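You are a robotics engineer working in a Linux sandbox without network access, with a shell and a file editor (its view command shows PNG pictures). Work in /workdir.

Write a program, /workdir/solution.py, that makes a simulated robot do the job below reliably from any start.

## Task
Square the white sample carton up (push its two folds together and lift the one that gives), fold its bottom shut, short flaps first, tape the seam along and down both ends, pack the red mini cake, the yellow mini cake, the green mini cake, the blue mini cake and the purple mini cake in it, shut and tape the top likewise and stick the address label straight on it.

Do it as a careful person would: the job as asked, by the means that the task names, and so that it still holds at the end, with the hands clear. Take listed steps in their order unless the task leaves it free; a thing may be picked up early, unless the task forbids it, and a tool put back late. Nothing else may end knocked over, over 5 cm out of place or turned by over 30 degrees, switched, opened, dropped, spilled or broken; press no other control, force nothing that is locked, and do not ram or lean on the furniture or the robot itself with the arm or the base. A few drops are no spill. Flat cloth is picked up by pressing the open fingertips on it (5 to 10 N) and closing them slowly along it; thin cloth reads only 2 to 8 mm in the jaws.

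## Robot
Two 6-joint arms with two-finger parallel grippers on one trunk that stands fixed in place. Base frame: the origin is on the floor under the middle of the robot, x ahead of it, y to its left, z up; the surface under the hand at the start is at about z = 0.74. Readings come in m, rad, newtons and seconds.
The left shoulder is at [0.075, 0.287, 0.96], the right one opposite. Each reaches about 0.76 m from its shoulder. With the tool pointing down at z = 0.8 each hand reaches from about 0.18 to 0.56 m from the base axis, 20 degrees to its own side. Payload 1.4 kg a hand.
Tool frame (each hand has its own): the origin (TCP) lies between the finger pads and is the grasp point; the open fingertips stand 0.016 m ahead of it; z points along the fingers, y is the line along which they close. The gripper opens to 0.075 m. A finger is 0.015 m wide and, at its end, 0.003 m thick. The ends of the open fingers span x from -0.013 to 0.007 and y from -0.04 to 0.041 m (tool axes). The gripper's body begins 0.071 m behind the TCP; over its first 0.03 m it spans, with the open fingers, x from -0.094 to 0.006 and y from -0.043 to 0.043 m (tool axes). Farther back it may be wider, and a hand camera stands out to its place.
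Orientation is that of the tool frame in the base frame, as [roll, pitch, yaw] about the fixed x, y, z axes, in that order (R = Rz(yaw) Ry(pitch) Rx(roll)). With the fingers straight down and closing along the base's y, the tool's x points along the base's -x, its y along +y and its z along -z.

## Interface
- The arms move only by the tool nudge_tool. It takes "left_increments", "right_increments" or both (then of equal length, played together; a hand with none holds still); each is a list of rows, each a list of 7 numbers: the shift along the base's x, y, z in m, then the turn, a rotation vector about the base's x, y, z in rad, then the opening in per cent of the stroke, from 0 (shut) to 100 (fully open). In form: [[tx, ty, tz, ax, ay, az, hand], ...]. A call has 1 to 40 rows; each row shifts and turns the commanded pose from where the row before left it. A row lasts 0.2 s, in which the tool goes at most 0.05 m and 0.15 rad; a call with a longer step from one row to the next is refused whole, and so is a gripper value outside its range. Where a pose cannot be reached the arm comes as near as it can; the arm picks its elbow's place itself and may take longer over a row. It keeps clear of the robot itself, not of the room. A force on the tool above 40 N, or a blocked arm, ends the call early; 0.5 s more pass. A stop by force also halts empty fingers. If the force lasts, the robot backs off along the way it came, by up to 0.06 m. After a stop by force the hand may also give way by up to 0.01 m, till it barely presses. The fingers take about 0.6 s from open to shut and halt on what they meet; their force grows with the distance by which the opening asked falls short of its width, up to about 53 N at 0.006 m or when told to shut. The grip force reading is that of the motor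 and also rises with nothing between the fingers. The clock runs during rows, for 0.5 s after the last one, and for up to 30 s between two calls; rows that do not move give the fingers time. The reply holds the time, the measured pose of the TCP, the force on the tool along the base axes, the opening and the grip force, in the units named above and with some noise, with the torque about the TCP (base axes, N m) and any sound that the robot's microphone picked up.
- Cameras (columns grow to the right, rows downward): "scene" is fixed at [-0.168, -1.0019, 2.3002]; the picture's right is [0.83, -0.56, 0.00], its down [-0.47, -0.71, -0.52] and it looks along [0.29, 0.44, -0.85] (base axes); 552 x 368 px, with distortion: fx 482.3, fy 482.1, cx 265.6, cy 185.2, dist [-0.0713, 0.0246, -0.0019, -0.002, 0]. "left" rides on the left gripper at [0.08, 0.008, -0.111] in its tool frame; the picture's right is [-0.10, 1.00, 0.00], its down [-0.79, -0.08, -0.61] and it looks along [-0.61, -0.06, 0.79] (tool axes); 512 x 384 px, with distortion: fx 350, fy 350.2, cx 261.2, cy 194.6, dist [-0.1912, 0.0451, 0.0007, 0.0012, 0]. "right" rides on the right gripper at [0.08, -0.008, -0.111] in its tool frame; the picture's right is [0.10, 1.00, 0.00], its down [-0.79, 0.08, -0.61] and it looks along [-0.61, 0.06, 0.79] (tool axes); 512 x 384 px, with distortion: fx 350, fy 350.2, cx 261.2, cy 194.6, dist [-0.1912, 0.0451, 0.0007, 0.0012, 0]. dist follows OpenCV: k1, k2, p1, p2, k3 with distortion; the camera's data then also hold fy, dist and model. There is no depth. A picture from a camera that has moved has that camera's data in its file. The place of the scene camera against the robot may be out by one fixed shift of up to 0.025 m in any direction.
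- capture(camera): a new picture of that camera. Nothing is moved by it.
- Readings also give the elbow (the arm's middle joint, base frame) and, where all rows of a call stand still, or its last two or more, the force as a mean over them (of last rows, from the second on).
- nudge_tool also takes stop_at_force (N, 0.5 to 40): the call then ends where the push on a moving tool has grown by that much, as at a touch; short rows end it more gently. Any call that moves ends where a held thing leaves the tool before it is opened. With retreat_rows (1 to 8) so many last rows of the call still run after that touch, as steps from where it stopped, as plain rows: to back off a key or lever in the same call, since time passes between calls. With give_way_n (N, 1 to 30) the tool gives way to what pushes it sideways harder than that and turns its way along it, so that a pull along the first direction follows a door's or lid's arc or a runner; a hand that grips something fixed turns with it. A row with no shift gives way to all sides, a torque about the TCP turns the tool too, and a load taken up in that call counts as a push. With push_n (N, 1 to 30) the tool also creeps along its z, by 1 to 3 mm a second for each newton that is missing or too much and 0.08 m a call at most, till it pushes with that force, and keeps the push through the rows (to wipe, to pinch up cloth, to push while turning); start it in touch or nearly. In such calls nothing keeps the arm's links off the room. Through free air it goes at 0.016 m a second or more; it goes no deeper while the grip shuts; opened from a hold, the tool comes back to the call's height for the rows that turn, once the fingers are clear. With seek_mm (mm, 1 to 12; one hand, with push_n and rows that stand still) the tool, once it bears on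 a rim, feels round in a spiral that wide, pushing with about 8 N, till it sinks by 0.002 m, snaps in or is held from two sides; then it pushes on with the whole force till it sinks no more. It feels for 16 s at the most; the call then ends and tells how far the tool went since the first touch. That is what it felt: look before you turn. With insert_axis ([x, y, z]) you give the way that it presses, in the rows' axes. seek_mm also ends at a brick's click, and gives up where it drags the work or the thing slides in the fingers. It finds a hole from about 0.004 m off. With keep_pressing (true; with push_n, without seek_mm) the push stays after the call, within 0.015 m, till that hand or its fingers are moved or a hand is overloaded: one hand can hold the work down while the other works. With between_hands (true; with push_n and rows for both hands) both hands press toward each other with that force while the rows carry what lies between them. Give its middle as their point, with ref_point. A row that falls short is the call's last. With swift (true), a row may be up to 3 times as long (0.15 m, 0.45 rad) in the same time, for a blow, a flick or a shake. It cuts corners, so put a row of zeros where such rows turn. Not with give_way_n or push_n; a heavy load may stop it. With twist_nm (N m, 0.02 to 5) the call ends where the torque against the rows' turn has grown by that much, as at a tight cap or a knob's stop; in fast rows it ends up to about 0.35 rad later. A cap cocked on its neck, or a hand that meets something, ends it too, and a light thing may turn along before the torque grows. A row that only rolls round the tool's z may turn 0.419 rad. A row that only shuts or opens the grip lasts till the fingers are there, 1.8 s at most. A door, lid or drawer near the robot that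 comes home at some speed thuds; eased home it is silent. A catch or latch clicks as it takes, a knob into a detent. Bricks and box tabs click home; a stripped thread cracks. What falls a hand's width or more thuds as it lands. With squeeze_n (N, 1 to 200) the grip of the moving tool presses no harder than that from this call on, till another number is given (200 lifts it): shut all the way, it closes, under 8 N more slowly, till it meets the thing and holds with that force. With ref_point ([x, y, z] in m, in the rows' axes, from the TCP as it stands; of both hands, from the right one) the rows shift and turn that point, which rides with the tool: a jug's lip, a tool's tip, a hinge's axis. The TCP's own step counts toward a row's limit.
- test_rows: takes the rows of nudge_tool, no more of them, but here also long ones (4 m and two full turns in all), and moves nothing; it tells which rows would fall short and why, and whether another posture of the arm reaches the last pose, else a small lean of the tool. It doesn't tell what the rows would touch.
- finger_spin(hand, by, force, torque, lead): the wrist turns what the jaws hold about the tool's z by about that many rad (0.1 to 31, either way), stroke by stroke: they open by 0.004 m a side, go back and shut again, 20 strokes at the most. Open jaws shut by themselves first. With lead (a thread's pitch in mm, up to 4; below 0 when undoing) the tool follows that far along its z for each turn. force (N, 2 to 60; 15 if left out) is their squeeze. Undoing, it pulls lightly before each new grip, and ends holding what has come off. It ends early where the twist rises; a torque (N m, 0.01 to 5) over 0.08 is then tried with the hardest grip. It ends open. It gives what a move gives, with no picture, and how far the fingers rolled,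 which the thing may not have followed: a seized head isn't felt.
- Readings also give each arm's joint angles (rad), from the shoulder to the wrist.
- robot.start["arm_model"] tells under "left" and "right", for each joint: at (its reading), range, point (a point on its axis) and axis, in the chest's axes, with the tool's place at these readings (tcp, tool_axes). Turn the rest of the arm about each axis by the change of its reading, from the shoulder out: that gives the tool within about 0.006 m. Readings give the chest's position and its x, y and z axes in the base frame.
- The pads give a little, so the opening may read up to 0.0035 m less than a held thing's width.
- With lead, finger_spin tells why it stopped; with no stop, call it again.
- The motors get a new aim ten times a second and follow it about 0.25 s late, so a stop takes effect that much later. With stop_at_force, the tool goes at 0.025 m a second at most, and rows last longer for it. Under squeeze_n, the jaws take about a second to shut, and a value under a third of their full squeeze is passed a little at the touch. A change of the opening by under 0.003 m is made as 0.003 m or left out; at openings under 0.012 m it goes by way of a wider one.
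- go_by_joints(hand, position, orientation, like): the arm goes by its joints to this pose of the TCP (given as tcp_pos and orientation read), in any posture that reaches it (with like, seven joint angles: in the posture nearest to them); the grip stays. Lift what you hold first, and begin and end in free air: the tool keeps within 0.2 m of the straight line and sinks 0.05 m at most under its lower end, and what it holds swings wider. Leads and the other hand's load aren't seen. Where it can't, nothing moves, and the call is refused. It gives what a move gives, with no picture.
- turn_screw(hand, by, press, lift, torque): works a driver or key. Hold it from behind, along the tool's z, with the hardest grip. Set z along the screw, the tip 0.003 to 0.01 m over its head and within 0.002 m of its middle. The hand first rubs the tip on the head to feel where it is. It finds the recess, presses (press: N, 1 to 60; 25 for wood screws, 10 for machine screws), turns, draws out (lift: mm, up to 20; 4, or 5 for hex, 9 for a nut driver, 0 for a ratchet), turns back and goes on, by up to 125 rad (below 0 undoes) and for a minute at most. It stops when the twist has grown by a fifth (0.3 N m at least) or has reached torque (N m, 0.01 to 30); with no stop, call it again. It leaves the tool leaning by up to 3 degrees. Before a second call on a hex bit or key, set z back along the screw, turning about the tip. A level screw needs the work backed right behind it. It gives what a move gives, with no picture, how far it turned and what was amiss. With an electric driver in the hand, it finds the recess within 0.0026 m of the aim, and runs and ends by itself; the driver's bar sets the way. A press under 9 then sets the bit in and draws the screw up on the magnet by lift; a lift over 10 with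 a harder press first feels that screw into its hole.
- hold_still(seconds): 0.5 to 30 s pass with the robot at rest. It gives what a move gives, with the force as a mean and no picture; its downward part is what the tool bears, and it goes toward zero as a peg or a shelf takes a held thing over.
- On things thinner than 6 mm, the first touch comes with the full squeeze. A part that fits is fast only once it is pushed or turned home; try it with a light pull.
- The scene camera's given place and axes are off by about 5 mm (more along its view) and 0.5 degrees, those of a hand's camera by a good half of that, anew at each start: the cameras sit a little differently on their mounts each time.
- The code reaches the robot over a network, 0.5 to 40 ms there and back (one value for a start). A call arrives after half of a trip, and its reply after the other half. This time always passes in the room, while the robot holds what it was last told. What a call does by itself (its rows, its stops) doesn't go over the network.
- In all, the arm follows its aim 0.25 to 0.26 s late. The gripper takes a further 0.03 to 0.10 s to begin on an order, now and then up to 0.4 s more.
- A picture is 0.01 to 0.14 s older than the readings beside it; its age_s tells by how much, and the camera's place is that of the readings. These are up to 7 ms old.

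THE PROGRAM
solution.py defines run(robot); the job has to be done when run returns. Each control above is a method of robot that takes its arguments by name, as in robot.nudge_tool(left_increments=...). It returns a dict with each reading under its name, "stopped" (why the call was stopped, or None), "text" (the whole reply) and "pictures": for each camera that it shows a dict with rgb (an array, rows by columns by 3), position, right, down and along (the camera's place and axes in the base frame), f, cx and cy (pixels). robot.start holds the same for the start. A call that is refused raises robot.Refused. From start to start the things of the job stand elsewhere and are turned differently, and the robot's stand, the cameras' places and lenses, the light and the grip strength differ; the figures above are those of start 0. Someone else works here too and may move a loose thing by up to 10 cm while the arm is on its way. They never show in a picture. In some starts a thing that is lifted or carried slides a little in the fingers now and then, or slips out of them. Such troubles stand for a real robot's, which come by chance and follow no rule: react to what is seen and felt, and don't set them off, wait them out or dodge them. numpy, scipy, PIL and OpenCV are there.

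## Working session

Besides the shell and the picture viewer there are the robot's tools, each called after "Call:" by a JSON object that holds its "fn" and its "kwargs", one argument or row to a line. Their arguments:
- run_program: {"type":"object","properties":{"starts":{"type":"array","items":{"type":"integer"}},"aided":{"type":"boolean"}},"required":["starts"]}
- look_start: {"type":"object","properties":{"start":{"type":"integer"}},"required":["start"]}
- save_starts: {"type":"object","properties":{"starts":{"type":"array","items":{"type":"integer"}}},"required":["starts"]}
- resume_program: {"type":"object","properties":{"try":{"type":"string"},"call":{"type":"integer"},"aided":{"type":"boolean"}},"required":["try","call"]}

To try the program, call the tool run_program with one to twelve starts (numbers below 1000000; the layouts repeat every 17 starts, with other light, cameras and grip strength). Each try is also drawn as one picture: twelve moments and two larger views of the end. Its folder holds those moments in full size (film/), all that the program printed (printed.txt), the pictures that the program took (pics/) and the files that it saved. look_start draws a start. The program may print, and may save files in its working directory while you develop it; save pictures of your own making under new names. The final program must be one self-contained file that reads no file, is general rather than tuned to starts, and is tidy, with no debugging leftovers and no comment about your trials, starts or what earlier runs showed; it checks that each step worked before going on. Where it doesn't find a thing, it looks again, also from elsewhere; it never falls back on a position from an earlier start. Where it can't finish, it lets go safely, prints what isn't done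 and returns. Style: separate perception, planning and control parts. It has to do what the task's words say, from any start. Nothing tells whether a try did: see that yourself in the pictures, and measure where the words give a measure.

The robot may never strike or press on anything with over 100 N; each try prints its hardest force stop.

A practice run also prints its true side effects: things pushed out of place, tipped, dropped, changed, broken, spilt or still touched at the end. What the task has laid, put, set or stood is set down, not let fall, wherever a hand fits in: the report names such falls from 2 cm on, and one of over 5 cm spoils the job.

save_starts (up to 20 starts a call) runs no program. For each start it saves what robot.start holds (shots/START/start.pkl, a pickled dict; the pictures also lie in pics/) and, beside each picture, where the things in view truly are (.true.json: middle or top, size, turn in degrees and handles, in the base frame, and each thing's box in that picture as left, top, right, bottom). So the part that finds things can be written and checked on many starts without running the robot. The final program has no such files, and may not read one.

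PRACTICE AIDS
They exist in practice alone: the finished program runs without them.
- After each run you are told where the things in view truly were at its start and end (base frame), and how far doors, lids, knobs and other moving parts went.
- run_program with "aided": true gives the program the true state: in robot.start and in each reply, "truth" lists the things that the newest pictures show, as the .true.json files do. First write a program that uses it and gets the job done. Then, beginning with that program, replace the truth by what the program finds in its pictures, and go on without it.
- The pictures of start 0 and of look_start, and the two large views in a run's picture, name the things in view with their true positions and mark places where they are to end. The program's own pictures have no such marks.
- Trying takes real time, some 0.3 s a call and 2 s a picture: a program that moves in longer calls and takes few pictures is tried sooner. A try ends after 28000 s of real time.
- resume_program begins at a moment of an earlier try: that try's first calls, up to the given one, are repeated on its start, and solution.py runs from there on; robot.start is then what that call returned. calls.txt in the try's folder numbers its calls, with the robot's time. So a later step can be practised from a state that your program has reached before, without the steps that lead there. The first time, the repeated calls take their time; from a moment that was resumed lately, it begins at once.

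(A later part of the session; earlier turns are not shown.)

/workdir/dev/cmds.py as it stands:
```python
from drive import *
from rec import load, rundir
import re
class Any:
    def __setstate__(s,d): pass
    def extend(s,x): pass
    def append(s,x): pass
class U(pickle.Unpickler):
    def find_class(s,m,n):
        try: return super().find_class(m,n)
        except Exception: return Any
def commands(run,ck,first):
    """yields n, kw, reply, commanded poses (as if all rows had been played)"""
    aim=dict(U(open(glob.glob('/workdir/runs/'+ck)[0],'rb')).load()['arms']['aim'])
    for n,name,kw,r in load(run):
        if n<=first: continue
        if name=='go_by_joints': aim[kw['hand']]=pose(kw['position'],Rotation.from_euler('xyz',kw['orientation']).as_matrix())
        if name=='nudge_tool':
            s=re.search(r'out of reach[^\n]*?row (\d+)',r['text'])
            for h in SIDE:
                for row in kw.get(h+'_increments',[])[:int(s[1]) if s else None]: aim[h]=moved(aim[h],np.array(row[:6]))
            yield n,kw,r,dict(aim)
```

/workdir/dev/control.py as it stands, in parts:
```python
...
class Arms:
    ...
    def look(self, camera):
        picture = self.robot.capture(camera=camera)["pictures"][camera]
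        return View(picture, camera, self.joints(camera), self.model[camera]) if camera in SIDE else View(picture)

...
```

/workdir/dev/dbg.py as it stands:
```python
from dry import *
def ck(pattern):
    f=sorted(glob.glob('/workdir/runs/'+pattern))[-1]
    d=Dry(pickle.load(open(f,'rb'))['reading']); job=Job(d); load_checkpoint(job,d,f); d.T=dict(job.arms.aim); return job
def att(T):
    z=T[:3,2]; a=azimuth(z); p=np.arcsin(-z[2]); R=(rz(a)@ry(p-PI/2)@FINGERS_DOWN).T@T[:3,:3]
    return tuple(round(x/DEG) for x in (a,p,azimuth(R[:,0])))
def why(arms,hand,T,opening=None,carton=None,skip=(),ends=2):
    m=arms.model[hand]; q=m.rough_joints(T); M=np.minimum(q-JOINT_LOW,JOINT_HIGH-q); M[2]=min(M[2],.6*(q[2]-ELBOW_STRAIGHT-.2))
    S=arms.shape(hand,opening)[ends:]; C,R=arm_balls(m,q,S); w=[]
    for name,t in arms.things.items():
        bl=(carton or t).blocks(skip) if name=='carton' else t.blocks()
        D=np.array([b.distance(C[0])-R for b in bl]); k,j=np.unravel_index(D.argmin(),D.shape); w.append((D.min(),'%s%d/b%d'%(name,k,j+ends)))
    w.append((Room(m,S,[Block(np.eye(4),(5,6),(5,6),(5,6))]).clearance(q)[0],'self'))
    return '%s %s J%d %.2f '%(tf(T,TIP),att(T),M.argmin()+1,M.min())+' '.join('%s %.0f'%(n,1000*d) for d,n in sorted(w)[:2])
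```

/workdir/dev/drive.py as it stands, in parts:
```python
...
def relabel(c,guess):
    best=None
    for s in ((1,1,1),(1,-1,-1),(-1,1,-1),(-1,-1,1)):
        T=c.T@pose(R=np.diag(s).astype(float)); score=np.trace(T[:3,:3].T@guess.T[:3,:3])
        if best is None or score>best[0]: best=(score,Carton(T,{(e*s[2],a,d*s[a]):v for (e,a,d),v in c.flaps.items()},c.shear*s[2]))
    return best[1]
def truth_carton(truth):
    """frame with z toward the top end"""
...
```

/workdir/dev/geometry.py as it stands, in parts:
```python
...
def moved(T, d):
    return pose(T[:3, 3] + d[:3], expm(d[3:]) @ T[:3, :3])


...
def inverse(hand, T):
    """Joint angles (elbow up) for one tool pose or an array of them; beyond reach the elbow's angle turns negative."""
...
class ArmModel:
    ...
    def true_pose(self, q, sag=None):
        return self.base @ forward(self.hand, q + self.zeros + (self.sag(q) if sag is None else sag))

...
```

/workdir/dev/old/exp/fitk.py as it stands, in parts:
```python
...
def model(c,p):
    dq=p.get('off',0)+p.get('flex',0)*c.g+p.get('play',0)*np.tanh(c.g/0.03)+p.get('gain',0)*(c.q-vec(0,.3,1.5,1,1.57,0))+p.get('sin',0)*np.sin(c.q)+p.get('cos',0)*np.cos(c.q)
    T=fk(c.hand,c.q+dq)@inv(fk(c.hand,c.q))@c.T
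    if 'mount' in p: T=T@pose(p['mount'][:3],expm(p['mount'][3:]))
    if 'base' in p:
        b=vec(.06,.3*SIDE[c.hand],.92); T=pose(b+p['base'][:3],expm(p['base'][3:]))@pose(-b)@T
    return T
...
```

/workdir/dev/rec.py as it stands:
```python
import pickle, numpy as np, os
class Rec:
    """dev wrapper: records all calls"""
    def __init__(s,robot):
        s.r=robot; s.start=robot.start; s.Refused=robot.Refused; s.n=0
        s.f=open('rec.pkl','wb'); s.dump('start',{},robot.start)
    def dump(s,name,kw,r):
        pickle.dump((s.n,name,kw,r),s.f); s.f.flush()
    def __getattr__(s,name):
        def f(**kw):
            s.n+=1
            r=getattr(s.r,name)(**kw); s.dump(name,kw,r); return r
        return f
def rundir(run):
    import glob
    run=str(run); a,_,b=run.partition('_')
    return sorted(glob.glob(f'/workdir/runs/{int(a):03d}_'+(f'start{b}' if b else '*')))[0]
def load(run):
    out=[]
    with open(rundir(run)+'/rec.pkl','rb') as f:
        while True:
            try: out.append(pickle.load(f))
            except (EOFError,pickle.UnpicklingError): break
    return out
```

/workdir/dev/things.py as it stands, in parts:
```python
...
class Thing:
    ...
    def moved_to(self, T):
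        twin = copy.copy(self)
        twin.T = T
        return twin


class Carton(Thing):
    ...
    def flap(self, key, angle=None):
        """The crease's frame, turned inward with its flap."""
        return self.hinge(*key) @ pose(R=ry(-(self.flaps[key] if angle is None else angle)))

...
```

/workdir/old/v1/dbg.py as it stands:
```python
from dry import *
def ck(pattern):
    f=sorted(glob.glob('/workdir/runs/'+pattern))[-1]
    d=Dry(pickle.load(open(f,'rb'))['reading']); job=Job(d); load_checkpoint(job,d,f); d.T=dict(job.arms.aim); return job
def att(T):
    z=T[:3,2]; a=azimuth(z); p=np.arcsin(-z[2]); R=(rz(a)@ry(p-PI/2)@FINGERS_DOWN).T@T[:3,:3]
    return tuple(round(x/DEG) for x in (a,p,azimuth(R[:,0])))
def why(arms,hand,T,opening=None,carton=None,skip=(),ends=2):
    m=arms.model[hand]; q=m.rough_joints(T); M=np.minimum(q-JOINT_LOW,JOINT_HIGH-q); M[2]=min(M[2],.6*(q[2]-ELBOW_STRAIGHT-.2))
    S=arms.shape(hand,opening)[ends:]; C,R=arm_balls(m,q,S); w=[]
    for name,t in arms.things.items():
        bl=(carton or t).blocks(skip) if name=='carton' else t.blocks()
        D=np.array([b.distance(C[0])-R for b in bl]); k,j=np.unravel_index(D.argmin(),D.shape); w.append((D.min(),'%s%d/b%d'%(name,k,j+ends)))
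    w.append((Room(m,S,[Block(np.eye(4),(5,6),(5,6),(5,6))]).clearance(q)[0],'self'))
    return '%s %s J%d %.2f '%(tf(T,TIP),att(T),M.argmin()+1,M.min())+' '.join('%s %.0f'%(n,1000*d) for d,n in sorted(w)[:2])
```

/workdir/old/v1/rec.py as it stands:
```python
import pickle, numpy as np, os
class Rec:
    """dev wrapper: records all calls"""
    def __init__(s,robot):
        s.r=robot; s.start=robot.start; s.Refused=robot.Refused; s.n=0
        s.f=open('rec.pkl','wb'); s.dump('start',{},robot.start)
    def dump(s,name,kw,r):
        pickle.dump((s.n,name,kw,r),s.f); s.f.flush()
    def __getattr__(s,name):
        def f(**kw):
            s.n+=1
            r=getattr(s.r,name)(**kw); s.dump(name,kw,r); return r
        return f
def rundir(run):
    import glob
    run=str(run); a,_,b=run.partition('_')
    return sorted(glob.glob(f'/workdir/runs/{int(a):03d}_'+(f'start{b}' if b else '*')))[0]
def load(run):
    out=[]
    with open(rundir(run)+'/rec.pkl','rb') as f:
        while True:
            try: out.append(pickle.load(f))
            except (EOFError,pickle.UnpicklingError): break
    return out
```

Call:
{"fn": "run_program", "kwargs": {
  "starts": [104,110],
  "aided": true
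}}

```text
start 104: the program ran to its end; ended at 1356 s after 763 calls; force stops 0; side effects: none; picture: runs/069_start104/film.png
truly, at the start (base frame, m): white sample carton middle [0.429, -0.158, 0.742], turned -62.0 degrees; mini cake middle [0.357, 0.211, 0.76], turned 75.0 degrees; white sample carton inside top [0.389, -0.179, 0.828], turned -62.0 degrees; mini cake middle [0.449, 0.257, 0.76], turned 110.0 degrees; mini cake middle [0.302, 0.042, 0.76], turned 172.0 degrees; mini cake middle [0.493, 0.066, 0.76], turned 116.0 degrees; mini cake middle [0.385, 0.06, 0.76], turned -89.0 degrees; address label middle [0.599, 0.064, 0.815], turned -105.0 degrees; white sample carton left bottom flap middle [0.333, -0.169, 0.749], turned to 0.0 degrees (shut 90.0, open 0.0); white sample carton front bottom flap middle [0.346, -0.202, 0.742], turned to 0.0 degrees (shut 90.0, open 0.0); white sample carton left wall middle [0.412, -0.127, 0.749], turned to 2.0 degrees (shut 90.0, open 0.0); white sample carton left top flap middle [0.492, -0.085, 0.749], turned to 0.0 degrees (shut 90.0, open 0.0); white sample carton front top flap middle [0.512, -0.114, 0.742], turned to 0.0 degrees (shut 90.0, open 0.0); white sample carton back bottom flap middle [0.425, -0.352, 0.752], turned to 0.0 degrees (shut 90.0, open 0.0); white sample carton back wall middle [0.508, -0.308, 0.752], turned to 178.0 degrees (shut 90.0, open 0.0); white sample carton back top flap middle [0.591, -0.264, 0.752], turned to 0.0 degrees (shut 90.0, open 0.0)
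truly, at the end (base frame, m): white sample carton middle [0.512, -0.18, 0.792], turned -59.0 degrees; mini cake middle [0.45, -0.132, 0.767], turned 137.0 degrees; white sample carton inside top [0.438, -0.225, 0.748], turned -59.0 degrees; mini cake middle [0.405, -0.16, 0.767], turned -14.0 degrees; mini cake middle [0.479, -0.181, 0.765], turned -87.0 degrees; mini cake middle [0.5, -0.101, 0.76], turned -32.0 degrees; mini cake middle [0.385, 0.06, 0.76], turned -89.0 degrees; address label middle [0.599, 0.064, 0.815], turned -105.0 degrees; white sample carton left top flap middle [0.376, -0.122, 0.882], turned to -0.1 degrees (shut 90.0, open 0.0); white sample carton back top flap middle [0.349, -0.284, 0.881], turned to -27.6 degrees (shut 90.0, open 0.0); white sample carton left wall middle [0.376, -0.123, 0.792], turned to 88.7 degrees (shut 90.0, open 0.0); white sample carton back wall middle [0.366, -0.273, 0.792], turned to 91.3 degrees (shut 90.0, open 0.0); white sample carton left bottom flap middle [0.399, -0.159, 0.746], turned to 89.8 degrees (shut 90.0, open 0.0); white sample carton front top flap middle [0.53, -0.169, 0.881], turned to -28.3 degrees (shut 90.0, open 0.0); white sample carton back bottom flap middle [0.403, -0.251, 0.742], turned to 90.1 degrees (shut 90.0, open 0.0); white sample carton right top flap middle [0.503, -0.331, 0.882], turned to 0.0 degrees (shut 90.0, open 0.0)
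truly, parts that move: white sample carton left bottom flap turns from 90 (shut) to 0 (open) degrees: 0 at the start, -2.4 to 102.3 on the way, 89.8 at the end; white sample carton front bottom flap turns from 90 (shut) to 0 (open) degrees: 0 at the start, -53.9 to 90.3 on the way, 90.1 at the end; white sample carton left wall turns from 90 (shut) to 0 (open) degrees: 2 at the start, 2 to 135 on the way, 88.7 at the end; white sample carton left top flap turns from 90 (shut) to 0 (open) degrees: 0 at the start, -1.4 to 0.1 on the way, -0.1 at the end; white sample carton front top flap turns from 90 (shut) to 0 (open) degrees: 0 at the start, -52.9 to 21 on the way, -28.3 at the end; white sample carton back bottom flap turns from 90 (shut) to 0 (open) degrees: 0 at the start, -43.2 to 90.3 on the way, 90.1 at the end; white sample carton back wall turns from 90 (shut) to 0 (open) degrees: 178 at the start, 45 to 178 on the way, 91.3 at the end; white sample carton back top flap turns from 90 (shut) to 0 (open) degrees: 0 at the start, -52 to 3.2 on the way, -27.6 at the end
Trouble: the flat carton does not come to its place.
Trouble: the blue cake does not show in the carton.
Trouble: the blue cake is not to be found.
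Trouble: the blue cake is not to be found.
Trouble: the blue cake is not to be found.
FAILED 763 blue Stop()

start 110: the program ran to its end; ended at 1567 s after 885 calls; force stops 0; side effects: none; picture: runs/069_start110/film.png
truly, at the start (base frame, m): mini cake middle [0.322, 0.082, 0.76], turned -167.0 degrees; white sample carton inside top [0.355, -0.318, 0.828], turned -112.0 degrees; mini cake middle [0.431, 0.119, 0.76], turned -127.0 degrees; mini cake middle [0.339, -0.095, 0.76], turned -124.0 degrees; mini cake middle [0.41, 0.03, 0.76], turned -85.0 degrees; mini cake middle [0.506, -0.151, 0.76], turned 79.0 degrees; address label middle [0.577, 0.021, 0.815], turned -122.0 degrees; white sample carton left bottom flap middle [0.327, -0.268, 0.749], turned to 0.0 degrees (shut 90.0, open 0.0); white sample carton left wall middle [0.41, -0.302, 0.749], turned to 2.0 degrees (shut 90.0, open 0.0); white sample carton front bottom flap middle [0.31, -0.299, 0.742], turned to 0.0 degrees (shut 90.0, open 0.0); white sample carton left top flap middle [0.493, -0.336, 0.749], turned to 0.0 degrees (shut 90.0, open 0.0); white sample carton front top flap middle [0.483, -0.37, 0.742], turned to 0.0 degrees (shut 90.0, open 0.0); white sample carton back bottom flap middle [0.245, -0.456, 0.752], turned to 0.0 degrees (shut 90.0, open 0.0); white sample carton back wall middle [0.332, -0.492, 0.752], turned to 178.0 degrees (shut 90.0, open 0.0); white sample carton back top flap middle [0.419, -0.527, 0.752], turned to 0.0 degrees (shut 90.0, open 0.0); label feeder middle [0.599, 0.007, 0.777], turned -122.0 degrees
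truly, at the end (base frame, m): white sample carton middle [0.513, -0.165, 0.792], turned -53.0 degrees; address label middle [0.577, 0.021, 0.815], turned -122.0 degrees; white sample carton back top flap middle [0.41, -0.246, 0.843], turned to 90.2 degrees (shut 90.0, open 0.0); white sample carton left top flap middle [0.397, -0.156, 0.839], turned to 90.0 degrees (shut 90.0, open 0.0); white sample carton back wall middle [0.376, -0.272, 0.792], turned to 90.7 degrees (shut 90.0, open 0.0); white sample carton front top flap middle [0.478, -0.191, 0.843], turned to 90.3 degrees (shut 90.0, open 0.0); white sample carton right top flap middle [0.492, -0.281, 0.839], turned to 90.0 degrees (shut 90.0, open 0.0); white sample carton left wall middle [0.37, -0.122, 0.792], turned to 89.3 degrees (shut 90.0, open 0.0); white sample carton right wall middle [0.518, -0.315, 0.792], turned to 89.3 degrees (shut 90.0, open 0.0); label feeder middle [0.599, 0.007, 0.777], turned -122.0 degrees
truly, parts that move: white sample carton left bottom flap turns from 90 (shut) to 0 (open) degrees: 0 at the start, 0 to 142.1 on the way, 89.7 at the end; white sample carton left wall turns from 90 (shut) to 0 (open) degrees: 2 at the start, 2 to 135 on the way, 89.3 at the end; white sample carton front bottom flap turns from 90 (shut) to 0 (open) degrees: 0 at the start, -53.5 to 90.3 on the way, 90 at the end; white sample carton left top flap turns from 90 (shut) to 0 (open) degrees: 0 at the start, 0 to 102.5 on the way, 90 at the end; white sample carton front top flap turns from 90 (shut) to 0 (open) degrees: 0 at the start, -42.4 to 90.3 on the way, 90.3 at the end; white sample carton back bottom flap turns from 90 (shut) to 0 (open) degrees: 0 at the start, -42.7 to 90.3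 on the way, 90 at the end; white sample carton back wall turns from 90 (shut) to 0 (open) degrees: 178 at the start, 45 to 178 on the way, 90.7 at the end; white sample carton back top flap turns from 90 (shut) to 0 (open) degrees: 0 at the start, -52.9 to 90.3 on the way, 90.2 at the end
Trouble: the fingertip has slipped off the fold.
Trouble: the fingertip has slipped off the fold.
Trouble: the fingertip has slipped off the fold.
Trouble: the fingertip has slipped off the fold.
Trouble: the long flaps are not down.
FAILED 885 label Stop()
```

```bash
cd /workdir/dev; cat > sl.sh <<'E'
#!/bin/bash
# sl.sh RUN START [from] [to] [width]
awk -v a=${3:-0} -v b=${4:-99999} '$2 ~ /^[0-9]+$/ {n=$2} n>=a && n<=b' /workdir/runs/$(printf %03d $1)_start$2/log.txt | grep -v "^TEXT.*\(heard\|force\|grip\)" | sed -E 's/ z\[[^]]*\]//; s/  +/ /g; s/\[ /[/g; s/ \/ (-?0 ){4}/ /; s/ \/ (90 ){4}/ /; s/ z-?[0-3] / /; s/like (1.00|0.9.) //; s/ ERR (-?[0-4] ){2}-?[01]\.. sh-?[0-2]\.. fl( -?[0-5]){4}$//; s/ ERR (-?[0-4] ){2}-?[01]\..$//; s/^SEE //; s/ at \[/ [/; s/ yaw / /; s/shear /s/; s/LRNF //; s/0\.([0-9]{2,3})/.\1/g; s/out of reach, approached as far as the arm can//; s/an arm was stopped//' | awk '/^HEARD/{printf "%s%s ", $2, substr($0,index($0,$3),8); h=1; next} {if(h)print ""; h=0; print}' | cut -c1-${5:-220}
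E
./sl.sh 69 104 0 730 170
```

```text
MISFIT .31
FOUND gun [.57 -.61] [-4 2 -0.4] carton [.47 -.24] [-1 -2 -0.3] feeder [.62 .06] [-1 -2 -0.3] red [.36 .21] [-1 -1 0.0] yellow [.45 .26] [-2 -1 0.0] green [0.3 .04] [-1 0
DONE 51 survey t=42 real=94 cpu=39
59 drag [.414 -.27 .747] -76.2 s86.7 0 0 0 0 off 24 7 13.8 like 1.01 ERR -12 -4 -6.6 sh-1.3 fl 0 0 0 0
67 drag [.405 -.28 .747] -80.8 s86.7 0 0 0 0 off 15 -3 9.2
75 drag [.404 -.281 .747] -81.6 s86.7 0 0 0 0 off 14 -4 8.4
83 drag [.403 -.28 .747] -82.4 s86.7 0 0 0 0 off 13 -3 7.6
91 drag [.401 -.28 .747] -82.7 s86.7 0 0 0 0 off 11 -3 7.3
99 drag [.401 -.28 .747] -83.1 s86.7 0 0 0 0 off 11 -3 6.9
TROUBLE 99 the flat carton does not come to its place < upend:163 square:120 make_room:44
RECOVER 100
113 recover [0.4 -.28 .747] -83.1 s86.7 0 0 0 0 off -1 0 0.0
121 drag [0.4 -.28 .747] -83.5 s86.7 0 0 0 0 off 10 -3 6.5
129 drag [.399 -.28 .747] -83.5 s86.7 0 0 0 0 off 9 -3 6.5
137 drag [0.4 -.28 .747] -83.9 s86.7 0 0 0 0 off 10 -3 6.1
145 drag [.399 -.28 .747] -83.9 s86.7 0 0 0 0 off 9 -3 6.1
149 make_room [.399 -.28 .747] -84.3 s86.7 0 0 0 0 off 0 0 -0.4
170 lean_over [.388 -.194 .828] -84.7 s-1.3 2 0 0 -2 off -2 0 -0.4
181 stand_up [.45 -.209 .877] -71.5 s18.7 -2 0 0 10 off 10 11 -1.5
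DONE 181 upend t=299 real=486 cpu=86
THING 184 gun off -2 -4 0.0 ERR -6 -2 -0.4
STAYS .92
LIFT 191 right gun width .0218
212 spread [.438 -.215 .877] -59.4 s-1.3 0 0 -29 -23 off -2 5 -0.4
231 fold_alone [.432 -.212 .877] -59.8 s-1.3 0 56 -29 -23 off -6 3 -0.4
248 crease [.434 -.215 .877] -59.8 s1.3 0 90 -29 -21 off 2 -3 -0.0
279 fold_far_flap [.423 -.219 .877] -56.7 s2.7 87 90 -29 44 off -11 -4 3.1 like .89
297 fold_alone [.427 -.214 .877] -58.6 s0.0 89 92 52 38 off 4 5 -1.9
315 fold_alone [.419 -.224 .877] -55.6 s0.0 89 92 52 46 off -8 -10 3.1
327 slide_to [.441 -.222 .877] -53.0 s1.3 93 98 52 46 off 1 -2 -0.0 ERR -3 -0 -0.4 sh-0.1 fl 5 9 1 0
333 hold_long_flaps [.441 -.22 .877] -52.2 s1.3 90 90 90 90 off 0 2 0.8
THING 336 gun off 1 -1 -1.2 ERR -5 -1 -0.2
STAYS .88
LIFT 342 right gun width .0218
348rip 349rip 350rip 354rip 355rip 356rip, rip 360rip 361rip 362rip 363rip 368rip 369rip 371rip 373snap 
388 tape [.441 -.223 .877] -52.6 s1.3 90 90 90 90 off 0 -3 -0.4 like .79
TAPE 1.00 .048 .048 True
DONE 391 bottom t=689 real=1147 cpu=122
399 drag [.375 -.243 .877] -66.9 s1.3 90 90 90 90 off -5 -3 3.1 like .78
412 lay_down [.509 -.18 .828] -52.8 s-2.7 0 -2 -2 0 off -27 -5 14.1
424 stand_up [.412 -.227 .792] -71.5 s-1.3 0 2 2 6 off -28 -7 -1.5
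436 spread [.438 -.223 .792] -59.8 s-1.3 0 2 -27 -25 off -2 -3 -0.8
DONE 436 turn t=794 real=1298 cpu=144
THING 440 red off 2 5 0.0 like .86
LIFT 444 right red width .0524
459 pack [.435 -.221 .792] -59.8 s-1.3 0 0 -27 -27 off -3 2 -0.0
DONE 459 red t=835 real=1352 cpu=149
THING 463 yellow off 0 1 0.0
LIFT 466 left yellow width .0532
THING 478 yellow off 3 -0 0.0
LIFT 482 right yellow width .0526
498 pack [.428 -.227 .792] -58.6 s-2.7 -2 4 -27 -31 off -7 -6 1.1
DONE 498 yellow t=902 real=1440 cpu=154
THING 502 green off -2 2 0.0
LIFT 505 right green width .0536
522 pack [.428 -.225 .792] -58.2 s-1.3 -2 4 -27 -27 off -0 2 0.4 like .89
DONE 522 green t=945 real=1500 cpu=159
THING 526 blue off -2 2 0.0
LIFT 529 left blue width .0534
THING 541 blue off -4 7 0.0
LIFT 545 right blue width .0532
569 pack [.349 -.438 .792] -18.1 s-1.3 2 -2 -23 -29 off -79 -213 40.1 like .88 ERR -7 -0 -0.4 sh-0.0 fl 2 -2 4 -2
TROUBLE 569 the blue cake does not show in the carton < pack:362 confirm:21
RECOVER 570
583 recover [.352 -.438 .792] -18.5 s-2.7 2 2 -25 -29 off 3 -0 -0.4
595 spread [.437 -.226 .792] -59.0 s-1.3 0 2 -27 -25 off -3 -6 -0.0
TROUBLE 627 the blue cake is not to be found < pack:348 merits:345 known:90 look_for:87
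RECOVER 628
640 recover [.437 -.226 .792] -59.0 s-1.3 0 0 -27 -25 off -0 -0 -0.0
TROUBLE 672 the blue cake is not to be found < pack:348 merits:345 known:90 look_for:87
RECOVER 673
685 recover [.437 -.226 .792] -59.0 s-1.3 0 0 -27 -25 off 0 0 0.0
TROUBLE 717 the blue cake is not to be found < pack:348 merits:345 known:90 look_for:87
RECOVER 718
730 recover [.436 -.226 .792] -58.6 s-1.3 0 0 -27 -27 off -1 0 0.4 like .87
```

```bash
cd /workdir/dev; ./sl.sh 69 110 0 999 170 | grep -v "^LIFT\|^RECOVER\|^STAYS\|^THING [0-9]* [a-z]* off -\?[0-9] -\?[0-9] [-0-9.]*$"
```

```text
MISFIT .35
FOUND gun [.37 -.71] [4 2 -0.2] carton [.37 -.41] [4 -1 0.5] feeder [.59 .01] [-1 -0 -0.5] red [.32 .08] [0 -1 0.0] yellow [.43 .12] [-1 -0 0.0] green [.34 -0.1 ] [1 -1 0
DONE 51 survey t=40 real=92 cpu=38
91 drag [.368 -.369 .747] -111.6 s86.7 0 0 0 0 off -4 -2 -6.9
99 drag [.376 -.339 .747] -102.7 s86.7 0 0 0 0 off 1 -4 -2.7 like 1.01
THING 102 gun off 2 0 1.2 ERR 6 2 1.0
122 make_room [.375 -.339 .747] -102.7 s86.7 0 0 0 0 off -1 0 -0.0
TROUBLE 131 the fingertip has slipped off the fold < upend:163 square:123 buckle:85 on_fold:48 confirm:21
145 recover [.372 -.353 .747] -103.4 s86.7 0 0 0 0 off -3 -14 -0.8
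154 drag [.375 -.336 .747] -100.0 s86.7 0 0 0 0 off 0 -1 0.0
159 make_room [.376 -.335 .747] -100.0 s86.7 0 0 0 0 off 1 1 0.0
TROUBLE 167 the fingertip has slipped off the fold < upend:163 square:123 buckle:85 on_fold:48 confirm:21
181 recover [.365 -.377 .747] -96.6 s86.7 0 0 0 0 off -11 -42 3.4 like 1.01
189 drag [.359 -.337 .747] -98.5 s86.7 0 0 0 0 off 4 -2 1.5
193 make_room [.359 -.337 .747] -98.5 s86.7 0 0 0 0 off 0 0 0.0
TROUBLE 204 the fingertip has slipped off the fold < upend:163 square:123 buckle:85 on_fold:48 confirm:21
217 recover [.356 -.346 .747] -99.2 s86.7 0 0 0 0 off -3 -9 -0.8
221 make_room [.355 -.346 .747] -98.9 s86.7 0 0 0 0 off -1 -0 0.4
TROUBLE 229 the fingertip has slipped off the fold < upend:163 square:123 buckle:85 on_fold:48 confirm:21
242 recover [.349 -.374 .747] -96.9 s86.7 0 0 0 0 off -6 -28 1.9
250 drag [.36 -.339 .747] -98.9 s86.7 0 0 0 0 off 5 -4 1.1
254 make_room [.359 -.339 .747] -98.9 s86.7 0 0 0 0 off -1 -0 0.0
276 lean_over [.372 -.252 .828] -99.2 s-1.3 0 0 0 0 off -1 2 -0.4
287 stand_up [.416 -.224 .877] -65.8 s4.0 2 2 0 6 off -24 -4 4.2
DONE 287 upend t=472 real=703 cpu=106
300 spread [.439 -.219 .877] -59.0 s-2.7 2 0 -29 -23 off -1 1 -0.0
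319 fold_alone [.434 -.221 .877] -56.7 s-1.3 0 56 -29 -23 off -5 -2 2.3
336 crease [.437 -.225 .877] -56.7 s2.7 2 92 -29 -23 off 3 -4 -0.0
366 fold_far_flap [.428 -.231 .877] -53.7 s2.7 87 90 -29 48 off -9 -6 3.1 like .87
384 fold_alone [.445 -.221 .877] -56.7 s0.0 88 90 36 44 off 17 10 -3.1
390 hold_long_flaps [.408 -.236 .877] -55.2 s9.3 88 94 66 64 off -37 -15 1.5 like .87 ERR 14 -11 -0.7 sh7.0 fl -54 5 32 1
TROUBLE 390 the long flaps are not down < close:284 hold_long_flaps:269 confirm:21
404 recover [.386 -.219 .877] -52.1 s1.3 88 88 34 48 off -22 17 3.1 like .85
422 fold_alone [.399 -.207 .877] -55.9 s-1.3 88 88 42 48 off 13 12 -3.8
433 slide_to [.439 -.218 .877] -53.0 s-0.0 100 104 40 48 off -1 2 0.0 like .89 ERR -1 -1 -0.4 sh-0.5 fl 13 15 1 -1
439 hold_long_flaps [.439 -.214 .877] -53.0 s-0.0 90 90 90 90 off 0 4 0.0
THING 442 gun off 0 2 0.6 ERR 6 3 0.6
454rip 455rip 460rip 461rip 462rip 466rip 467rip, rip 468rip 469rip 474rip 475rip 478rip 479snap 
494 tape [.438 -.217 .877] -51.9 s-0.0 90 90 90 90 off -1 -3 1.1 like .75
TAPE 1.00 .048 .048 True
DONE 497 bottom t=876 real=1383 cpu=151
505 drag [.381 -.28 .877] -80.1 s-0.0 90 90 90 90 off 1 -10 1.9 like .80
522 lay_down [.488 -.256 .828] -56.8 s-1.3 0 0 6 0 off -65 -6 23.3
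533 stand_up [.412 -.224 .792] -74.2 s0.0 0 2 2 8 off -28 -4 -4.2
TEXT 543 left hand : row 12 (row 12: the arm would meet the other arm; short by .007 m and .052 rad)
549 spread [.444 -.22 .792] -58.2 s0.0 -2 2 -29 -23 off 4 0 0.8
DONE 549 turn t=987 real=1559 cpu=176
570 pack [.444 -.221 .792] -59.0 s0.0 -2 4 -29 -19 off 0 -1 -0.8
DONE 570 red t=1028 real=1629 cpu=180
606 pack [.443 -.222 .792] -58.2 s0.0 2 2 -29 -23 off -1 -1 0.8
DONE 606 yellow t=1088 real=1708 cpu=186
630 pack [.441 -.22 .792] -59.4 s-1.3 2 2 -29 -19 off -2 2 -1.1 like .89
DONE 630 green t=1130 real=1760 cpu=191
651 pack [.441 -.221 .792] -59.4 s0.0 2 2 -29 -19 off -0 -1 -0.0 like .88
DONE 651 blue t=1167 real=1803 cpu=195
THING 655 purple off -3 19 0.0 like .80 ERR -7 6 -0.0
THING 658 purple off -1 -2 0.0 like .70 ERR -8 4 -0.0
679 pack [.441 -.221 .792] -59.0 s0.0 2 2 -29 -19 off 0 -0 0.4 like .86
DONE 679 purple t=1211 real=1860 cpu=200
697 fold_alone [.44 -.217 .792] -58.6 s0.0 2 58 -29 -19 off -1 4 0.4 like .84
714 crease [.44 -.216 .792] -58.6 s0.0 2 76 -29 -21 off 0 1 0.0 like .83
731 crease [.44 -.217 .792] -58.6 s-1.3 2 76 -29 -21 off -0 -1 0.0 like .83
748 crease [.441 -.217 .792] -58.2 s-1.3 2 76 -29 -19 off 1 0 0.4 like .83
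779 fold_far_flap [.441 -.22 .792] -52.9 s-2.7 89 84 -29 46 off 0 -3 5.3 like .81
797 fold_alone [.454 -.216 .792] -57.5 s-1.3 87 88 42 42 off 13 4 -4.6 like .84
809 slide_to [.446 -.219 .792] -51.9 s0.0 87 88 44 44 off 6 1 1.1 like .86
815 hold_long_flaps [.444 -.218 .792] -51.9 s0.0 90 90 90 90 off -2 1 0.0
THING 818 gun off -1 0 0.0 ERR 7 2 0.6
830rip 831rip 836rip 837rip 838rip 842rip 843rip, rip 844rip 845rip 850rip 851rip 853rip 855snap 
870 tape [.446 -.218 .792] -52.2 s0.0 90 90 90 90 off 2 0 -0.4 like .73
TAPE 1.00 .048 .048 True
DONE 873 top t=1544 real=2616 cpu=226
884 stick_label [.446 -.219 .792] -52.6 s0.0 90 90 90 90 off 0 -1 -0.4 like .73
TROUBLE 884 the label does not show on the carton < stick_label:411 confirm:21
```

```bash
cd /workdir/dev; cat > tr.sh <<'E'
#!/bin/bash
# tr.sh RUN_S A B [l|r|b]: compact trace
case ${4:-b} in r) H='s/l\*?\[[^]]*\] w[0-9]+ //';; l) H='s/r\*?\[[^]]*\] w[0-9]+ //';; *) H='';; esac
/workdir/dev/py trace.py $1 $2 $3 | sed -E "$H; s/ z\[[^]]*\]//; s/ \/ [-0-9 ]*x\^/ ^/; s/LRNF //; s/yaw //; s/shear /s/; s/0\.([0-9]{2,3})/.\1/g; s/ \^-?0//; s/ 0 0 0 0//; s/ w0//g"
E
chmod +x tr.sh; ./tr.sh 69_104 546 562 r;  ./tr.sh 69_104 76 80
```

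```text
546 r*[311 -71 819] w53 [.394 -.37 .792] -11.6 s-1.3 0 0 -27 -27
547 r*[420 -213 894] w53 [.393 -.375 .792] -11.8 s-1.3 0 0 -27 -28
548 r*[396 -230 823] w53 [.356 -.438 .792] -17.8 s-1.3 0 0 -27 -28
549 r*[377 -237 813] w53 [.356 -.438 .792] -17.8 s-1.3 0 0 -27 -28
550 r*[379 -237 813] w53 [.356 -.438 .792] -17.8 s-1.3 0 0 -27 -28
551 r*[383 -236 813] w53 [.356 -.438 .792] -17.8 s-1.3 0 0 -27 -28
552 r*[390 -235 772] w53 [.356 -.438 .792] -17.8 s-1.3 0 0 -27 -28
553 r*[375 -225 762] w53 [.356 -.438 .792] -17.8 s-1.3 0 0 -27 -28
554 r*[374 -224 762] w53 [.356 -.438 .792] -17.8 s-1.3 0 0 -27 -28
555 r*[374 -223 762] w66 [.356 -.438 .792] -17.8 s-1.3 0 0 -27 -28
556 r*[417 -217 887] w66 [.356 -.438 .792] -17.8 s-1.3 0 0 -27 -28
557 r*[417 -217 887] w75 [.356 -.438 .792] -17.8 s-1.3 0 0 -27 -28
558 r*[295 -278 1024] w75 [.356 -.438 .792] -17.8 s-1.3 0 0 -27 -28
559 r[295 -278 1024] w75 [.356 -.438 .792] -17.8 s-1.3 0 0 -27 -28
562 r*[218 -449 974] w75 [.356 -.438 .792] -17.8 s-1.3 0 0 -27 -28
76 l*[390 -181 796] r*[412 -356 794] [.405 -.282 .748] -81.6 s88.0
77 l*[389 -174 748] r*[414 -360 751] [.405 -.282 .748] -81.6 s88.0
78 l*[389 -172 747] r*[399 -358 752] [.403 -.281 .748] -82.3 s88.0
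79 l*[387 -170 778] r*[395 -355 788] [.403 -.281 .748] -82.3 s88.0
80 l*[316 -97 926] w75 r*[267 -349 975] w75 [.403 -.281 .748] -82.3 s88.0
```

```bash
cd /workdir/dev; ./tr.sh 69_104 530 545 | cut -c1-100; grep "TEXT 543" ../runs/069_start110/log.txt | cut -c1-300; ./tr.sh 69_110 538 545
```

```text
530 l*[497 64 816] w53 r[241 -450 1064] w75 [.43 -.223 .792] -58.3 s-1.3 -1 0 -28 -28
531 l*[330 -84 810] w53 r[241 -450 1064] w75 [.371 -.279 .792] -31.8 s-1.3 0 0 -28 -28
532 l*[345 -105 802] w53 r[241 -450 1064] w75 [.373 -.296 .793] -33.1 s-1.3 0 0 -28 -32
533 l*[317 -72 754] w53 r[241 -450 1064] w75 [.399 -.317 .829] -14.9 s-1.3 0 0 -28 -32
534 l*[317 -72 753] w53 r[241 -450 1064] w75 [0.4 -.317 .829] -14.7 s-1.3 0 0 -28 -31
535 l*[315 -71 741] w75 r[241 -450 1064] w75 [.404 -.321 .833] -11.3 s-1.3 0 0 -27 -31
536 l*[322 -78 806] w75 r[241 -450 1064] w75 [.394 -.37 .792] -11.6 s-1.3 0 0 -27 -27
537 l*[322 -79 807] w75 r[241 -450 1064] w75 [.394 -.37 .792] -11.6 s-1.3 0 0 -27 -27
538 l*[275 411 1053] w75 r[241 -450 1064] w75 [.394 -.37 .792] -11.6 s-1.3 0 0 -27 -27
539 l[275 411 1053] w75 r*[311 -73 816] w75 [.394 -.37 .792] -11.6 s-1.3 0 0 -27 -27
540 l[275 411 1053] w75 r[312 -73 815] w75 [.394 -.37 .792] -11.6 s-1.3 0 0 -27 -27
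542 l[275 411 1053] w75 r*[315 -66 760] w75 [.394 -.37 .792] -11.6 s-1.3 0 0 -27 -27
543 l[275 411 1053] w75 r*[313 -68 754] w75 [.394 -.37 .792] -11.6 s-1.3 0 0 -27 -27
544 l[275 411 1053] w75 r*[314 -69 754] w75 [.394 -.37 .792] -11.6 s-1.3 0 0 -27 -27
545 l[275 411 1053] w75 r*[314 -70 753] w53 [.394 -.37 .792] -11.6 s-1.3 0 0 -27 -27
TEXT 543 left hand out of reach, approached as far as the arm can: row 12 (row 12: the arm would meet the other arm; short by 0.007 m and 0.052 rad)
538 l*[535 -126 887] w2 r*[343 -314 877] w3 [.441 -.219 .792] -59.7 s-0.3 0 0 -53 -42
539 l[535 -126 887] w2 r[343 -314 877] w3 [.441 -.219 .792] -59.7 s-0.3 0 0 -53 -42
540 l*[516 -136 889] w35 r*[363 -302 896] w35 [.442 -.219 .792] -58.9 s-0.3 0 0 -28 -22
541 l*[530 -128 929] w35 r*[347 -312 935] w35 [.442 -.219 .792] -58.9 s-0.3 0 0 -28 -22
542 l[530 -128 929] w35 r*[309 -273 1018] w73 [.442 -.219 .792] -58.9 s-0.3 0 0 -28 -22
543 l*[391 -59 989] w75 r[309 -273 1018] w73 [.442 -.219 .792] -58.9 s-0.3 0 0 -28 -22
544 l*[393 -31 965] w75 r[309 -273 1018] w73 [.442 -.219 .792] -58.9 s-0.3 0 0 -28 -22
```

```bash
cd /workdir/dev; for a in "126 131" "163 167" "197 204" "225 229" "258 268"; do ./tr.sh 69_110 $a | sed -E 's/\[\.[^]]*\] [-0-9.]+ //' | tr '\n' ';'; echo; done;  ./tr.sh 69_104 153 163 | sed -E 's/\[\.[^]]*\] [-0-9.]+ //' | tr '\n' ';'
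```

```text
126 l*[422 -120 738] r*[326 -560 740] s88.0;127 l*[420 -125 739] r*[326 -542 745] s88.0;128 l*[420 -125 739] r*[329 -542 749] s88.0;129 l*[420 -125 739] r*[330 -544 750] s88.0;130 l*[417 -136 739] r*[331 -535 752] s88.0;131 l*[395 -179 754] r*[337 -484 771] s88.0;
163 l*[411 -114 739] r*[336 -560 740] s88.0;164 l*[410 -119 740] r*[335 -538 742] s88.0;165 l*[410 -119 740] r*[340 -541 749] s88.0;166 l*[410 -130 740] r*[341 -533 752] s88.0;167 l*[388 -173 756] r*[342 -478 772] s88.0;
197 l*[391 -115 739] r*[326 -561 740] s88.0;198 l*[389 -119 740] r*[324 -541 745] s88.0;199 l*[388 -119 740] r*[329 -545 752] s88.0;200 l*[388 -119 740] r*[328 -545 749] s88.0;201 l*[388 -119 740] r*[327 -544 750] s88.0;202 l*[388 -119 740] r*[329 -546 753] s88.0;203 l*[389 -136 744] r*[330 -529 757] s88.0;204 l*[375 -175 762] r*[330 -481 779] s88.0;
225 l*[387 -124 738] r*[321 -572 740] s88.0;226 l*[385 -133 740] r*[318 -550 743] s88.0;227 l*[385 -133 740] r*[325 -554 751] s88.0;228 l*[385 -141 740] r*[325 -544 752] s88.0;229 l*[370 -184 761] r*[326 -490 777] s88.0;
258 l*[392 -116 739] r*[326 -565 740] s88.0;259 l*[389 -125 740] r*[323 -546 741] s88.0;260 l*[389 -125 740] r*[327 -546 750] s88.0;261 l*[389 -125 740] r*[327 -545 749] s88.0;262 l*[391 -134 740] r*[328 -538 751] s88.0;263 l*[389 -136 741] r*[329 -534 752] s87.8;264 l*[388 -140 744] r*[329 -529 753] s87.0;265 l*[388 -141 744] r*[328 -529 759] s85.3;266 l*[388 -141 744] r*[330 -529 772] s80.8;267 l*[390 -138 743] r*[332 -502 839] s55.2;268 l*[391 -134 740] r*[354 -360 912] s-4.1 ^-1;
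153 l*[372 -54 737] r*[421 -505 738] [0.4 -.281 .748] -83.9 s88.0;154 l*[377 -67 738] r*[413 -485 740] [0.4 -.281 .748] -83.9 s88.0;155 l*[376 -66 738] r*[422 -487 747] [0.4 -.281 .748] -83.9 s88.0;156 l*[380 -72 741] r*[419 -479 748] s88.0;157 l*[380 -74 742] r*[419 -476 753] s86.3 ^1;158 l*[385 -83 748] r*[436 -477 746] s88.0;159 l*[384 -85 748] r*[442 -478 746] s88.0;160 l*[381 -89 749] r*[456 -479 755] s85.0 ^-1;161 l*[378 -82 744] r*[438 -454 833] s57.3;162 l*[381 -74 739] r*[400 -296 912] s-6.9 ^-1;163 l*[369 44 855] r*[400 -281 907] s-12.2;
```

```bash
cd /workdir/dev; cat > /tmp/x.py <<'E'
from dbg import *
from cmds import commands
job=ck('069_start104/ck_522*'); arms=job.arms; M=arms.model['left']; del arms.things['blue']
prev=None
for n,kw,r,aim in commands('69_104','069_start104/ck_522*',522):
    if n>534: break
    if n==531:
        T=prev
        for row in kw['left_increments']:
            T=moved(T,np.array(row[:6])); print('   ',why(arms,'left',M.true_pose(inverse('left',T)),.053),inverse('left',T).round(1))
    if n>=530: print(n,why(arms,'left',M.true_pose(inverse('left',aim['left'])),.053),'|',att(M.true_pose(np.delete(r['left_joint angles'],2))),np.delete(r['left_joint angles'],2).round(1),r['left_contact_force'])
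    prev=aim['left']
E
./py /tmp/x.py
```

```text
530 [0.498 0.065 0.826] (-15, 60, 0) J3 0.70 feeder1/b3 46 carton11/b8 74 | (-15, 61, 1) [0.5 0.7 1.6 0.4 1.7 0.3] [-3.6, 2.5, -1.1]
    [0.482 0.045 0.825] (-21, 60, 0) J3 0.71 carton11/b10 51 feeder1/b3 53 [0.6 0.6 1.6 0.4 1.7 0.2]
    [0.465 0.026 0.825] (-26, 60, 0) J3 0.73 carton11/b10 33 feeder1/b3 61 [0.6 0.6 1.7 0.3 1.7 0.2]
    [0.447 0.008 0.824] (-32, 60, -1) J3 0.75 carton11/b10 29 purple0/b3 70 [0.7 0.6 1.7 0.3 1.6 0.1]
    [ 0.428 -0.008  0.823] (-38, 60, -1) J3 0.76 carton7/b10 21 purple0/b3 67 [0.7 0.6 1.7 0.3 1.6 0.1]
    [ 0.409 -0.024  0.823] (-43, 60, -1) J3 0.78 carton7/b10 21 purple0/b3 66 [0.8 0.5 1.7 0.3 1.6 0. ]
    [ 0.388 -0.039  0.822] (-49, 59, -1) J3 0.80 carton7/b18 23 purple0/b3 70 [0.8 0.5 1.8 0.3 1.6 0. ]
    [ 0.368 -0.053  0.82 ] (-54, 59, -1) J3 0.81 carton7/b18 23 purple0/b3 78 [ 0.9  0.5  1.8  0.3  1.5 -0. ]
    [ 0.347 -0.068  0.813] (-57, 60, 0) J3 0.82 carton7/b18 20 table0/b3 83 [ 0.9  0.5  1.8  0.2  1.5 -0. ]
    [ 0.324 -0.082  0.806] (-60, 60, 0) J3 0.82 carton7/b20 16 table0/b2 76 [ 1.   0.5  1.8  0.2  1.5 -0. ]
531 [ 0.324 -0.082  0.806] (-60, 60, 0) J3 0.82 carton7/b20 16 table0/b2 76 | (-59, 60, 0) [ 1.   0.6  1.8  0.2  1.5 -0. ] [-1.2, 2.9, 2.2]
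532 [ 0.324 -0.083  0.771] (-60, 60, 0) J3 0.85 carton7/b20 15 table0/b2 41 | (-59, 53, 1) [ 1.   0.6  1.8  0.1  1.5 -0. ] [-1.0, 2.1, 8.7]
533 [ 0.308 -0.064  0.745] (-61, 65, -1) J3 0.86 table0/b3 16 carton7/b29 20 | (-61, 63, -1) [ 1.   0.7  1.9  0.1  1.5 -0. ] [-2.5, 6.1, 3.3]
534 [ 0.307 -0.064  0.729] (-61, 65, -1) J3 0.87 table0/b3 -1 carton7/b29 13 | (-60, 63, 0) [ 1.   0.7  1.9  0.1  1.5 -0. ] [-3.5, 5.0, 9.8]
```

```bash
cd /workdir/dev; ls ../runs/069_start104 | grep -v "^ck_\|^see_"; sed -n 528,534p ../runs/069_start104/calls.txt | cut -c1-150; cat > /tmp/x.py <<'E'
from dbg import *
from rec import load
job=ck('069_start104/ck_522*'); arms=job.arms; M=arms.model['left']; c0=job.carton; tr={}
for n,name,kw,r in load('69_104'):
    now={t['name'].replace('white sample ','').replace('carton ',''):t for t in r.get('truth',[])}; tr.update(now)
    if 530<=n<=533:
        c=relabel(truth_carton(now)[0],c0); c=c0.moved_to(c.T); arms.things['carton']=c
        T=M.true_pose(np.delete(r['left_joint angles'],2))
        print(n,r['time'],why(arms,'left',T,.053),tf(inv(T),tf(c.flap(FAR_FLAP),(0,.12,FLAP))),tf(inv(T),tf(c.flap(FAR_FLAP),(0,-.12,FLAP))), list(r['pictures']), r.get('heard'))
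        print([ (t['centre']) for t in r['truth'] if t['name']=='mini cake'])
E
./py /tmp/x.py
```

```text
calls.txt
film
film.png
log.txt
pics
printed.txt
rec.pkl
solution.py
528 957.3 s nudge_tool
529 960.8 s nudge_tool
530 962.1 s nudge_tool
531 964.5 s nudge_tool
532 965.7 s nudge_tool
533 966.8 s nudge_tool
534 968.0 s nudge_tool
530 962.1 [0.497 0.064 0.816] (-15, 61, 1) J3 0.69 feeder1/b3 42 blue0/b2 46 [-0.057 -0.118 -0.071] [-0.211 -0.282  0.013] [] None
[[0.43, -0.133, 0.767], [0.357, -0.176, 0.767], [0.452, -0.185, 0.766], [0.493, 0.067, 0.82], [0.385, 0.06, 0.76]]
531 964.5 [ 0.33  -0.084  0.81 ] (-59, 60, 0) J3 0.81 carton11/b19 2 table0/b2 80 [-0.075 -0.009 -0.067] [-0.258  0.102  0.041] [] None
[[0.332, -0.197, 0.767], [0.286, -0.269, 0.767], [0.375, -0.235, 0.766], [0.331, -0.078, 0.815], [0.385, 0.06, 0.76]]
532 965.7 [ 0.345 -0.105  0.802] (-59, 53, 1) J3 0.82 carton11/b18 1 table0/b2 72 [-0.081 -0.014 -0.07 ] [-0.253  0.092  0.059] [] None
[[0.335, -0.214, 0.767], [0.287, -0.284, 0.767], [0.377, -0.252, 0.766], [0.346, -0.1, 0.809], [0.385, 0.06, 0.76]]
533 966.8 [ 0.317 -0.072  0.754] (-61, 63, -1) J3 0.86 carton11/b18 6 table0/b3 25 [-0.095 -0.017 -0.07 ] [-0.246  0.153  0.006] [] None
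[[0.335, -0.261, 0.777], [0.323, -0.305, 0.804], [0.39, -0.277, 0.776], [0.318, -0.068, 0.76], [0.385, 0.06, 0.76]]
```

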